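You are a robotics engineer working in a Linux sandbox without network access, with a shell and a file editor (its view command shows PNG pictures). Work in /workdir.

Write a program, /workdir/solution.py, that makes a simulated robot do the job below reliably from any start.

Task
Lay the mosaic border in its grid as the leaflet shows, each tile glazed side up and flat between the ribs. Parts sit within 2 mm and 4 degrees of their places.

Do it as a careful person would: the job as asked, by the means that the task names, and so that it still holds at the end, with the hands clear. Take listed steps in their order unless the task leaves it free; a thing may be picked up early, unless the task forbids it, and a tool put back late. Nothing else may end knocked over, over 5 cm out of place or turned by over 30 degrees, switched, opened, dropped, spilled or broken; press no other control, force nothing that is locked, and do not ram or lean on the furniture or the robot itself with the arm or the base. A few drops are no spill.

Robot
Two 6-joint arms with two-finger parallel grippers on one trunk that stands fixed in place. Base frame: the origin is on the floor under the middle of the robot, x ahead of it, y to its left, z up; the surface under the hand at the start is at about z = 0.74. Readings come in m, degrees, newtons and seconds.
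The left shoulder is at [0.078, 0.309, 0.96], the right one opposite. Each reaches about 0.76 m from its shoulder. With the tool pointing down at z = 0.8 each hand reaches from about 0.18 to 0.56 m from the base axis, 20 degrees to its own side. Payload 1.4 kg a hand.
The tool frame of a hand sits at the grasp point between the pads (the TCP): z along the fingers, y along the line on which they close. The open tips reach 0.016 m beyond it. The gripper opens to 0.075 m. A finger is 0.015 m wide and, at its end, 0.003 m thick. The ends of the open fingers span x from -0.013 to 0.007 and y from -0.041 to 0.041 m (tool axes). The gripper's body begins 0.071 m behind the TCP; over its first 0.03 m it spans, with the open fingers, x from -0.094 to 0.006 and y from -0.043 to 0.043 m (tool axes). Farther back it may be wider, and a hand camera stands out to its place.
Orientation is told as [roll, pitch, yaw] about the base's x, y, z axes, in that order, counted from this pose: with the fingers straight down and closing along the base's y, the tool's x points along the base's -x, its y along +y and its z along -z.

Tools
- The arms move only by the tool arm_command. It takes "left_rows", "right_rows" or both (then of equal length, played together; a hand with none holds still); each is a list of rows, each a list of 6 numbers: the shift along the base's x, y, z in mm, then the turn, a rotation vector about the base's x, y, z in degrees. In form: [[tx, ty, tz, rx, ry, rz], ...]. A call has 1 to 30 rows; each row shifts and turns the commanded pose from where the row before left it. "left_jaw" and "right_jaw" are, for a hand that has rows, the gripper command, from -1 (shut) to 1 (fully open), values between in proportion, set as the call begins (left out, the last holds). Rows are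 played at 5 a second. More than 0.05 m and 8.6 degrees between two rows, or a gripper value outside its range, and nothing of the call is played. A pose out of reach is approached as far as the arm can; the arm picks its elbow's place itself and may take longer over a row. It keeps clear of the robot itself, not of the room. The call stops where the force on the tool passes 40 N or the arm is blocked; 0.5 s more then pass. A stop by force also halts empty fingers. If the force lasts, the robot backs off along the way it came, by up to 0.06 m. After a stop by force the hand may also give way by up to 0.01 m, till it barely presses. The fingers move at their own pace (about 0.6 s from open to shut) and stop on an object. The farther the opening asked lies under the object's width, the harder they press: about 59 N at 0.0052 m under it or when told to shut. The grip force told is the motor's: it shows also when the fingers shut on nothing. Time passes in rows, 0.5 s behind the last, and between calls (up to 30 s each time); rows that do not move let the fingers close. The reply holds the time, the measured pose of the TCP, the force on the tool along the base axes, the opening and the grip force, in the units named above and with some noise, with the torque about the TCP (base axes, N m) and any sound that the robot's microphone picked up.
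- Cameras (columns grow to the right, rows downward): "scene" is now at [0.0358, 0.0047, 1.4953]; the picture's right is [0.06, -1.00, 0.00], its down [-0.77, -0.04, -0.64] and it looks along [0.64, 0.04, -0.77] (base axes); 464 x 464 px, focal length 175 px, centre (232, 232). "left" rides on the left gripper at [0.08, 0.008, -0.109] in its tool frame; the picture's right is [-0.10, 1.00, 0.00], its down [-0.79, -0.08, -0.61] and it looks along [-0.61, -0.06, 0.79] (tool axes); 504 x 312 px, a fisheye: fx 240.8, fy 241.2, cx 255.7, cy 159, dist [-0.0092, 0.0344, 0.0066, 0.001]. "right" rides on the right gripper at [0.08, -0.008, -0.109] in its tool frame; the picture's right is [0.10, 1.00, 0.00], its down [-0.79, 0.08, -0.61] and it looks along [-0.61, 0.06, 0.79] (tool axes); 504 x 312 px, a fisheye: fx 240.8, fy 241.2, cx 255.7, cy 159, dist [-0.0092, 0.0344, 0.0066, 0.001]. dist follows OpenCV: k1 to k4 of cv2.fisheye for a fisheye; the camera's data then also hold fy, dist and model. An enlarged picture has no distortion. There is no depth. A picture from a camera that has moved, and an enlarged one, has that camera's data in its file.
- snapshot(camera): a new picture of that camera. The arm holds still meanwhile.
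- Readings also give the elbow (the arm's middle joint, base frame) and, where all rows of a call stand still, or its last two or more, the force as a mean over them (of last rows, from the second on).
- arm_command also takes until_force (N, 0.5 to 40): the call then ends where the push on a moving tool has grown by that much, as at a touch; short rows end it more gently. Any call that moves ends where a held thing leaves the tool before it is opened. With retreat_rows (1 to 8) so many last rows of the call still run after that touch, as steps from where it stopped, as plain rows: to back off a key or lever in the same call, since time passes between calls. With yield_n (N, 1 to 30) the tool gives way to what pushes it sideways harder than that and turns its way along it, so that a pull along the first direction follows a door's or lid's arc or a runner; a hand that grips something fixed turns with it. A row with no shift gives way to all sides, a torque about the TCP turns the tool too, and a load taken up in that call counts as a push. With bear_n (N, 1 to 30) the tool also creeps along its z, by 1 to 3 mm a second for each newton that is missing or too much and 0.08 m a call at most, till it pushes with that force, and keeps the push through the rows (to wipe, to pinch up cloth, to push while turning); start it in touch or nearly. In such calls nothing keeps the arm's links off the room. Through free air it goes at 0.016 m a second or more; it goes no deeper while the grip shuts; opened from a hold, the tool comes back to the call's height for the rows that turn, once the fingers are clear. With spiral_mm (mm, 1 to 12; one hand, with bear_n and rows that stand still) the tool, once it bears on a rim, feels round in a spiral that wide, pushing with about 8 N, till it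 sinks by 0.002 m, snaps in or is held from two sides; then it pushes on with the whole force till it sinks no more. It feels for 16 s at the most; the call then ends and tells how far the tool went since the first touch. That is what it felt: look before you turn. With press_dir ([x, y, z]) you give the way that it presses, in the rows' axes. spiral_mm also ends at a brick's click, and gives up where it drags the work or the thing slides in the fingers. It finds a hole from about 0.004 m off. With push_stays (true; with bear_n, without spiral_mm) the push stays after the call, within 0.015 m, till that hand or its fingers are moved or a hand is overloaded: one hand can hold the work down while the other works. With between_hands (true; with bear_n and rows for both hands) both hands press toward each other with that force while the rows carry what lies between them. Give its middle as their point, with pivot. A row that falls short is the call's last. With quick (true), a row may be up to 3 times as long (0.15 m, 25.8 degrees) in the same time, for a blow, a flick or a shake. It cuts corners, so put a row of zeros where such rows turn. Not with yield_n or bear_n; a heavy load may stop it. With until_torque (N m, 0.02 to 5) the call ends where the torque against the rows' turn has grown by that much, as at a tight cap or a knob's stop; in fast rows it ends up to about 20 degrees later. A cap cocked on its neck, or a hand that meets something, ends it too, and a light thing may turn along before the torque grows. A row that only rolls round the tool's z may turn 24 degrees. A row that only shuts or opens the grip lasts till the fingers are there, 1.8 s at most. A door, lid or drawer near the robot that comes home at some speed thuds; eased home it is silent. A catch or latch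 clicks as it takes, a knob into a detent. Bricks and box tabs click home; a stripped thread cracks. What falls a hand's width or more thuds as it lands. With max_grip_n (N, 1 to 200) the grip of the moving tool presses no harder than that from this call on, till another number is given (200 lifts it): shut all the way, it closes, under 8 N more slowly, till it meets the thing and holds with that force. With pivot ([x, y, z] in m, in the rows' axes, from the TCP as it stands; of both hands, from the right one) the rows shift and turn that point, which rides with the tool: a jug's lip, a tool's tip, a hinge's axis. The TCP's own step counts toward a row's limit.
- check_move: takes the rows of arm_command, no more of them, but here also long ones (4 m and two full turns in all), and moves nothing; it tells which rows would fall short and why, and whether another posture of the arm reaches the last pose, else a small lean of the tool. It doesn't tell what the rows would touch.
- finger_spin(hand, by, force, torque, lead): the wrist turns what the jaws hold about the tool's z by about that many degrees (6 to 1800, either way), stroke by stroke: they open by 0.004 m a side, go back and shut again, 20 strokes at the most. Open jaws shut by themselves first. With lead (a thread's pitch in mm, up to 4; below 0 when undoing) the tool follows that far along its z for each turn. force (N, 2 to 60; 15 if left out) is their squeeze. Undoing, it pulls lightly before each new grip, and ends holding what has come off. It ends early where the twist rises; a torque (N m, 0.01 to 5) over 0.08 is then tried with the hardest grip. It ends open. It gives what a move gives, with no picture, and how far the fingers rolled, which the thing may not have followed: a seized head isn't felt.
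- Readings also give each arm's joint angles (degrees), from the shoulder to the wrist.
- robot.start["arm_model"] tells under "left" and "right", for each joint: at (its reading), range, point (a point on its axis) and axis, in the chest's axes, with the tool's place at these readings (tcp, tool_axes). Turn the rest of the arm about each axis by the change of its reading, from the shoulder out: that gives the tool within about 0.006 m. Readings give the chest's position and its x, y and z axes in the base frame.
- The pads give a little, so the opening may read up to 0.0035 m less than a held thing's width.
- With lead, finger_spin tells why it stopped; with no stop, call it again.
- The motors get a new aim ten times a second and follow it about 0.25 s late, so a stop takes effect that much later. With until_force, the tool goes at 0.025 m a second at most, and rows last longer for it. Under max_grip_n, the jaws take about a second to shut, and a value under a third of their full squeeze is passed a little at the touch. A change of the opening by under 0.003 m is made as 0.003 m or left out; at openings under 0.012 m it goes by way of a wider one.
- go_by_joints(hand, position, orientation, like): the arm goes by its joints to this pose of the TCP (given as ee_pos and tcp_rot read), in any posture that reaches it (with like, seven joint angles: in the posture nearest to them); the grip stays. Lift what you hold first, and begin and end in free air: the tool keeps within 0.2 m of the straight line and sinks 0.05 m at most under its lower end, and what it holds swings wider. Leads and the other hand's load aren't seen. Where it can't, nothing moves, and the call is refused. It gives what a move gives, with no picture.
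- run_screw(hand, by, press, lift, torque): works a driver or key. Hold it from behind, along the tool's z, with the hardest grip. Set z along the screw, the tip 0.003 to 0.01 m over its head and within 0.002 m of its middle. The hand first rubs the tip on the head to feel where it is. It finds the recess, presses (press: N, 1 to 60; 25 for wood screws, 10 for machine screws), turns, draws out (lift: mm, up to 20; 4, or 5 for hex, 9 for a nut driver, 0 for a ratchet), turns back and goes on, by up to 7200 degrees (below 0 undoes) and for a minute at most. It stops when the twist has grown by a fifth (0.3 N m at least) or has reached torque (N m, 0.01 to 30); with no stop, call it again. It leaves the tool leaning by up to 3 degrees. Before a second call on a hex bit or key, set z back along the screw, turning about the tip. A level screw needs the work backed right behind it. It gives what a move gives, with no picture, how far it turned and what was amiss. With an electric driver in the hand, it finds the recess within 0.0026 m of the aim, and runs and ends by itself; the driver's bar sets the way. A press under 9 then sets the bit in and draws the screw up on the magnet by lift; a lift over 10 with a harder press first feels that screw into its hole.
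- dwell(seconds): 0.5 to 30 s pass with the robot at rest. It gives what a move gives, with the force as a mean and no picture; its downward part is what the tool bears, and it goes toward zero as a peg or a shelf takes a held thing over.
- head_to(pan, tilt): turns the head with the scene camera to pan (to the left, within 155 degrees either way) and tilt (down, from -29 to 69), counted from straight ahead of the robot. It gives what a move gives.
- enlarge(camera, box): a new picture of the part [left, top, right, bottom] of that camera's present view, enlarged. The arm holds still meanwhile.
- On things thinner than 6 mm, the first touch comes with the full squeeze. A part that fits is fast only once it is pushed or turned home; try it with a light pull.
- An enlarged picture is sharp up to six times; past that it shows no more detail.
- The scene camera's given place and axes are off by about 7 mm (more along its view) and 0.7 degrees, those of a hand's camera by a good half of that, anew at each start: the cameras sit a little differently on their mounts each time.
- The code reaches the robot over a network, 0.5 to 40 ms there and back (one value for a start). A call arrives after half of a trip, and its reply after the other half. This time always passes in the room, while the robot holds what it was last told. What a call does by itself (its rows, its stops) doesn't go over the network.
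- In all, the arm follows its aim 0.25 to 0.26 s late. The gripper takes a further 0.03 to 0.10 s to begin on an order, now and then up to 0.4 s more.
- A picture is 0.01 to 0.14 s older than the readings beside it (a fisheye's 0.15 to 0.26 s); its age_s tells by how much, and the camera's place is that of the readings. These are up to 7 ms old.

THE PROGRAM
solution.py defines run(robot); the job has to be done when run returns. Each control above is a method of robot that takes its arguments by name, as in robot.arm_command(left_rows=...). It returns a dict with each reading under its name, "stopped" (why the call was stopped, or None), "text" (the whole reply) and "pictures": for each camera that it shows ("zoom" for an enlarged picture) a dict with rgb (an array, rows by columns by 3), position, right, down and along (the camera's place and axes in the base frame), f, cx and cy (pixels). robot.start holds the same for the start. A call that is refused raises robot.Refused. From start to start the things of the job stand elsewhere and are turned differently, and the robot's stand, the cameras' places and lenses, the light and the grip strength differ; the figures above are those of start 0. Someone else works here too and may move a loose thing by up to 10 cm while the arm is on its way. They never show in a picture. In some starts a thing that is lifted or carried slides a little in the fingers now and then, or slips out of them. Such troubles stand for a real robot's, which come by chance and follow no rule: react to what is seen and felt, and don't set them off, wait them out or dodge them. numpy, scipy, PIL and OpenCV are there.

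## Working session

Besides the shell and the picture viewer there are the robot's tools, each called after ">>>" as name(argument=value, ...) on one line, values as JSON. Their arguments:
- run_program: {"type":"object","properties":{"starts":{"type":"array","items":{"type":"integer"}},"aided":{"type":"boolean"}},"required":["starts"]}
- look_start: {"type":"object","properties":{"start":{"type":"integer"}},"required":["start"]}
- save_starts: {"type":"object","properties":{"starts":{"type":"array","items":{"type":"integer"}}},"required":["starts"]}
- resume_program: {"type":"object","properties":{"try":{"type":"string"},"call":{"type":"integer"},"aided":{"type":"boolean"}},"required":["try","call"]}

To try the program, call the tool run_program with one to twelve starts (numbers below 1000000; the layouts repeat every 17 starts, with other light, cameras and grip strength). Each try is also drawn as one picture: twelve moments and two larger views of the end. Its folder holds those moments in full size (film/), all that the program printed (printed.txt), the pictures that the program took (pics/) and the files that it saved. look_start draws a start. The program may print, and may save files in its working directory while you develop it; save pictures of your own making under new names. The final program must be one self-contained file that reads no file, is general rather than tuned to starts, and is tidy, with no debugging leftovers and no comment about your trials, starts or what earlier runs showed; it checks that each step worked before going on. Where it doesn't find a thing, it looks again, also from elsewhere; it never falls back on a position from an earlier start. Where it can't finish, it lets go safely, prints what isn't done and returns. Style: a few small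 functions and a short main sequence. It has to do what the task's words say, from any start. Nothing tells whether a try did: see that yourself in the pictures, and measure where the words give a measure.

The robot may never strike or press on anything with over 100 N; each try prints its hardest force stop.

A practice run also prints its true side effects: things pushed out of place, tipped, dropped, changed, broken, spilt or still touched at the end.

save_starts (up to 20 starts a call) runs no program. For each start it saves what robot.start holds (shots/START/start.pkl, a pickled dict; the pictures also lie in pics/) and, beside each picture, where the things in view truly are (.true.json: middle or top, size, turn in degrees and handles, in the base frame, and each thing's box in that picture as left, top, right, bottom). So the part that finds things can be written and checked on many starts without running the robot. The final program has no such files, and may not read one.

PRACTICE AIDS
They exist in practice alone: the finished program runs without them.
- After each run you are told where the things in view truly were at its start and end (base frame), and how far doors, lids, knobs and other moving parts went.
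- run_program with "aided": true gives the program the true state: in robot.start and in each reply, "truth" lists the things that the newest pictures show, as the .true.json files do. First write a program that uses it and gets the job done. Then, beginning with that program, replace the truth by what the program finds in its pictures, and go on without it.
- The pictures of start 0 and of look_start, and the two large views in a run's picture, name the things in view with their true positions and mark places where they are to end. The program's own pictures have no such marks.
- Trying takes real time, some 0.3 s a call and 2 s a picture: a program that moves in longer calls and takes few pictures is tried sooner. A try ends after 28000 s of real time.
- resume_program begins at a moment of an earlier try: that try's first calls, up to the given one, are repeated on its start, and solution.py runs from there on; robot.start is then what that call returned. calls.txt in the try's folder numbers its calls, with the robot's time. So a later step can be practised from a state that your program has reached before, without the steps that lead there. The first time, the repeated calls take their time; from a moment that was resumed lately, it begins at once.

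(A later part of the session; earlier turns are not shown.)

View /workdir/pics/m1018.png

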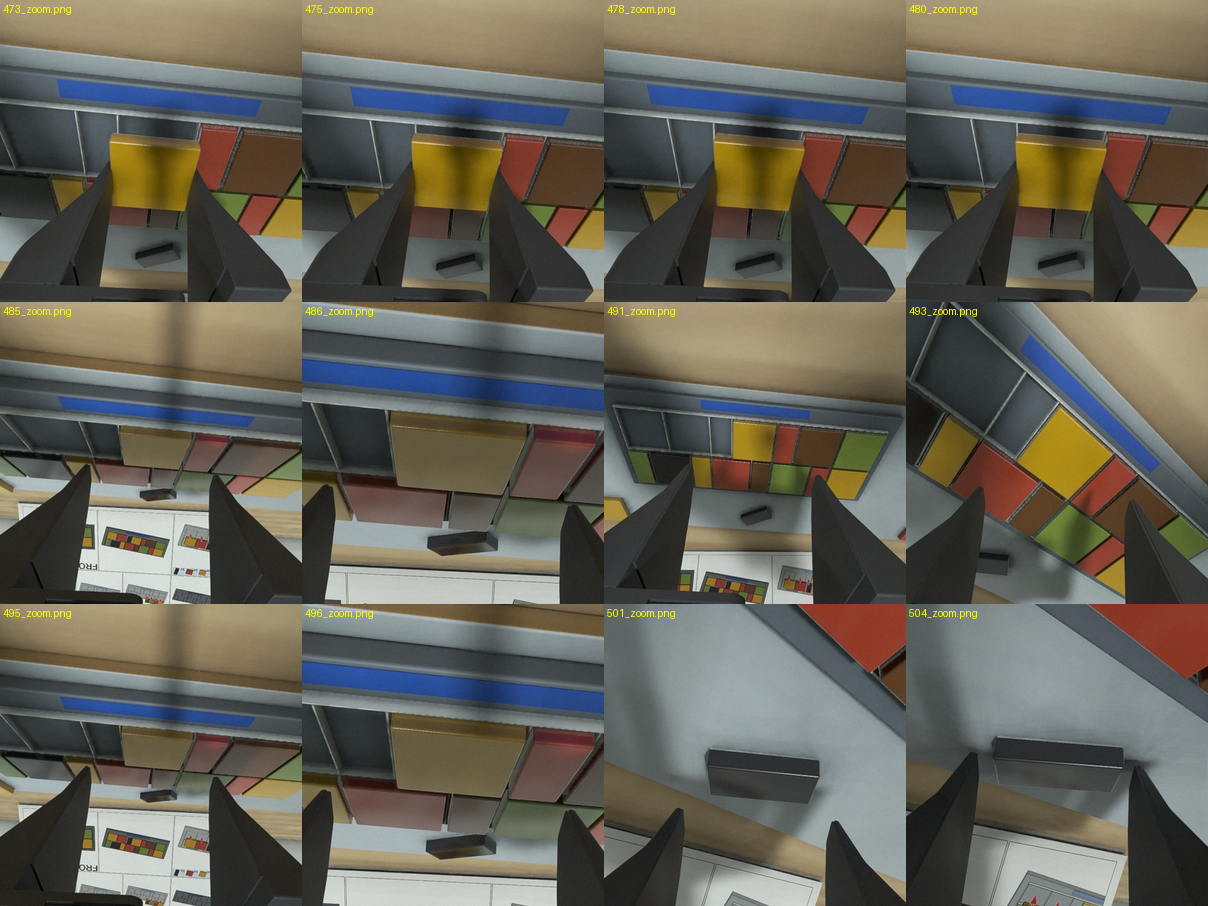

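View /workdir/pics/m1018b.png

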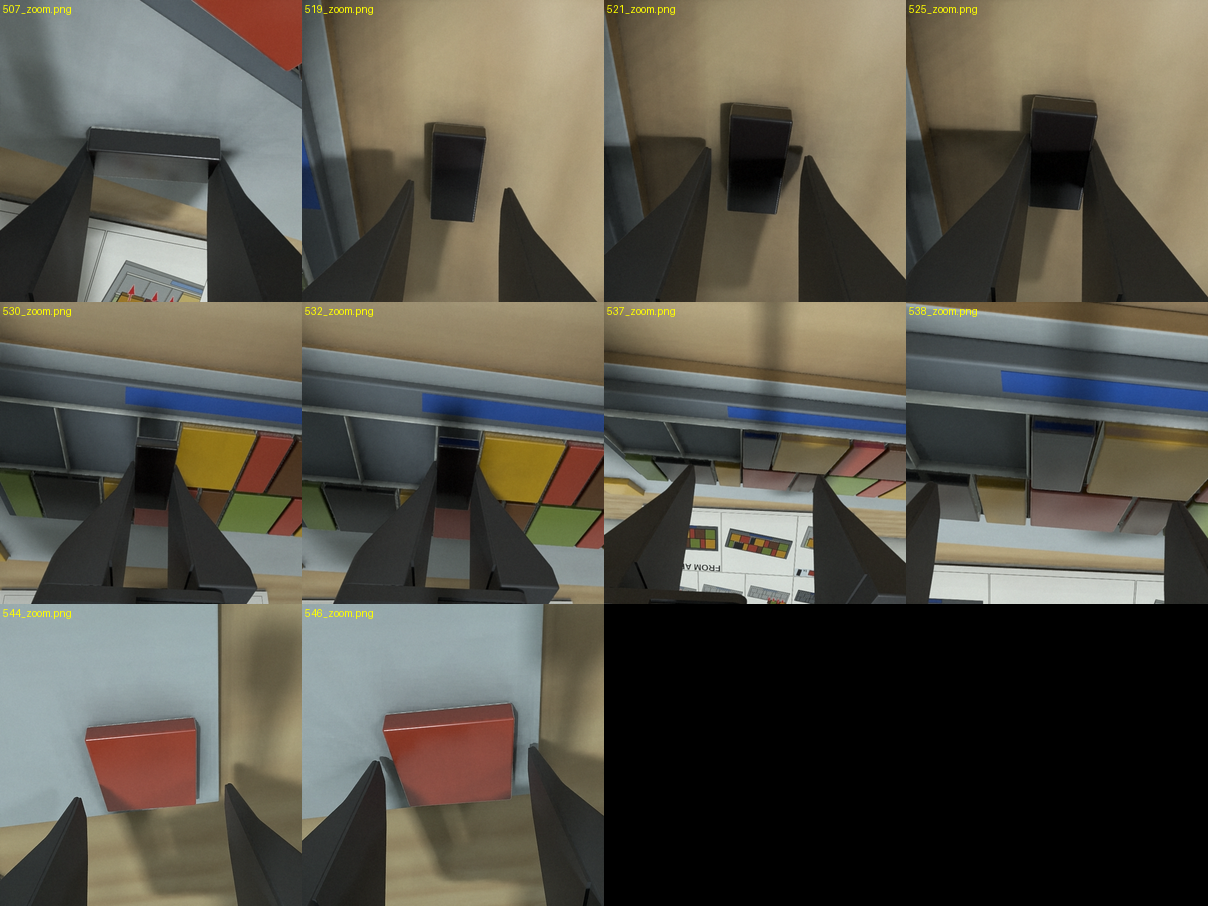

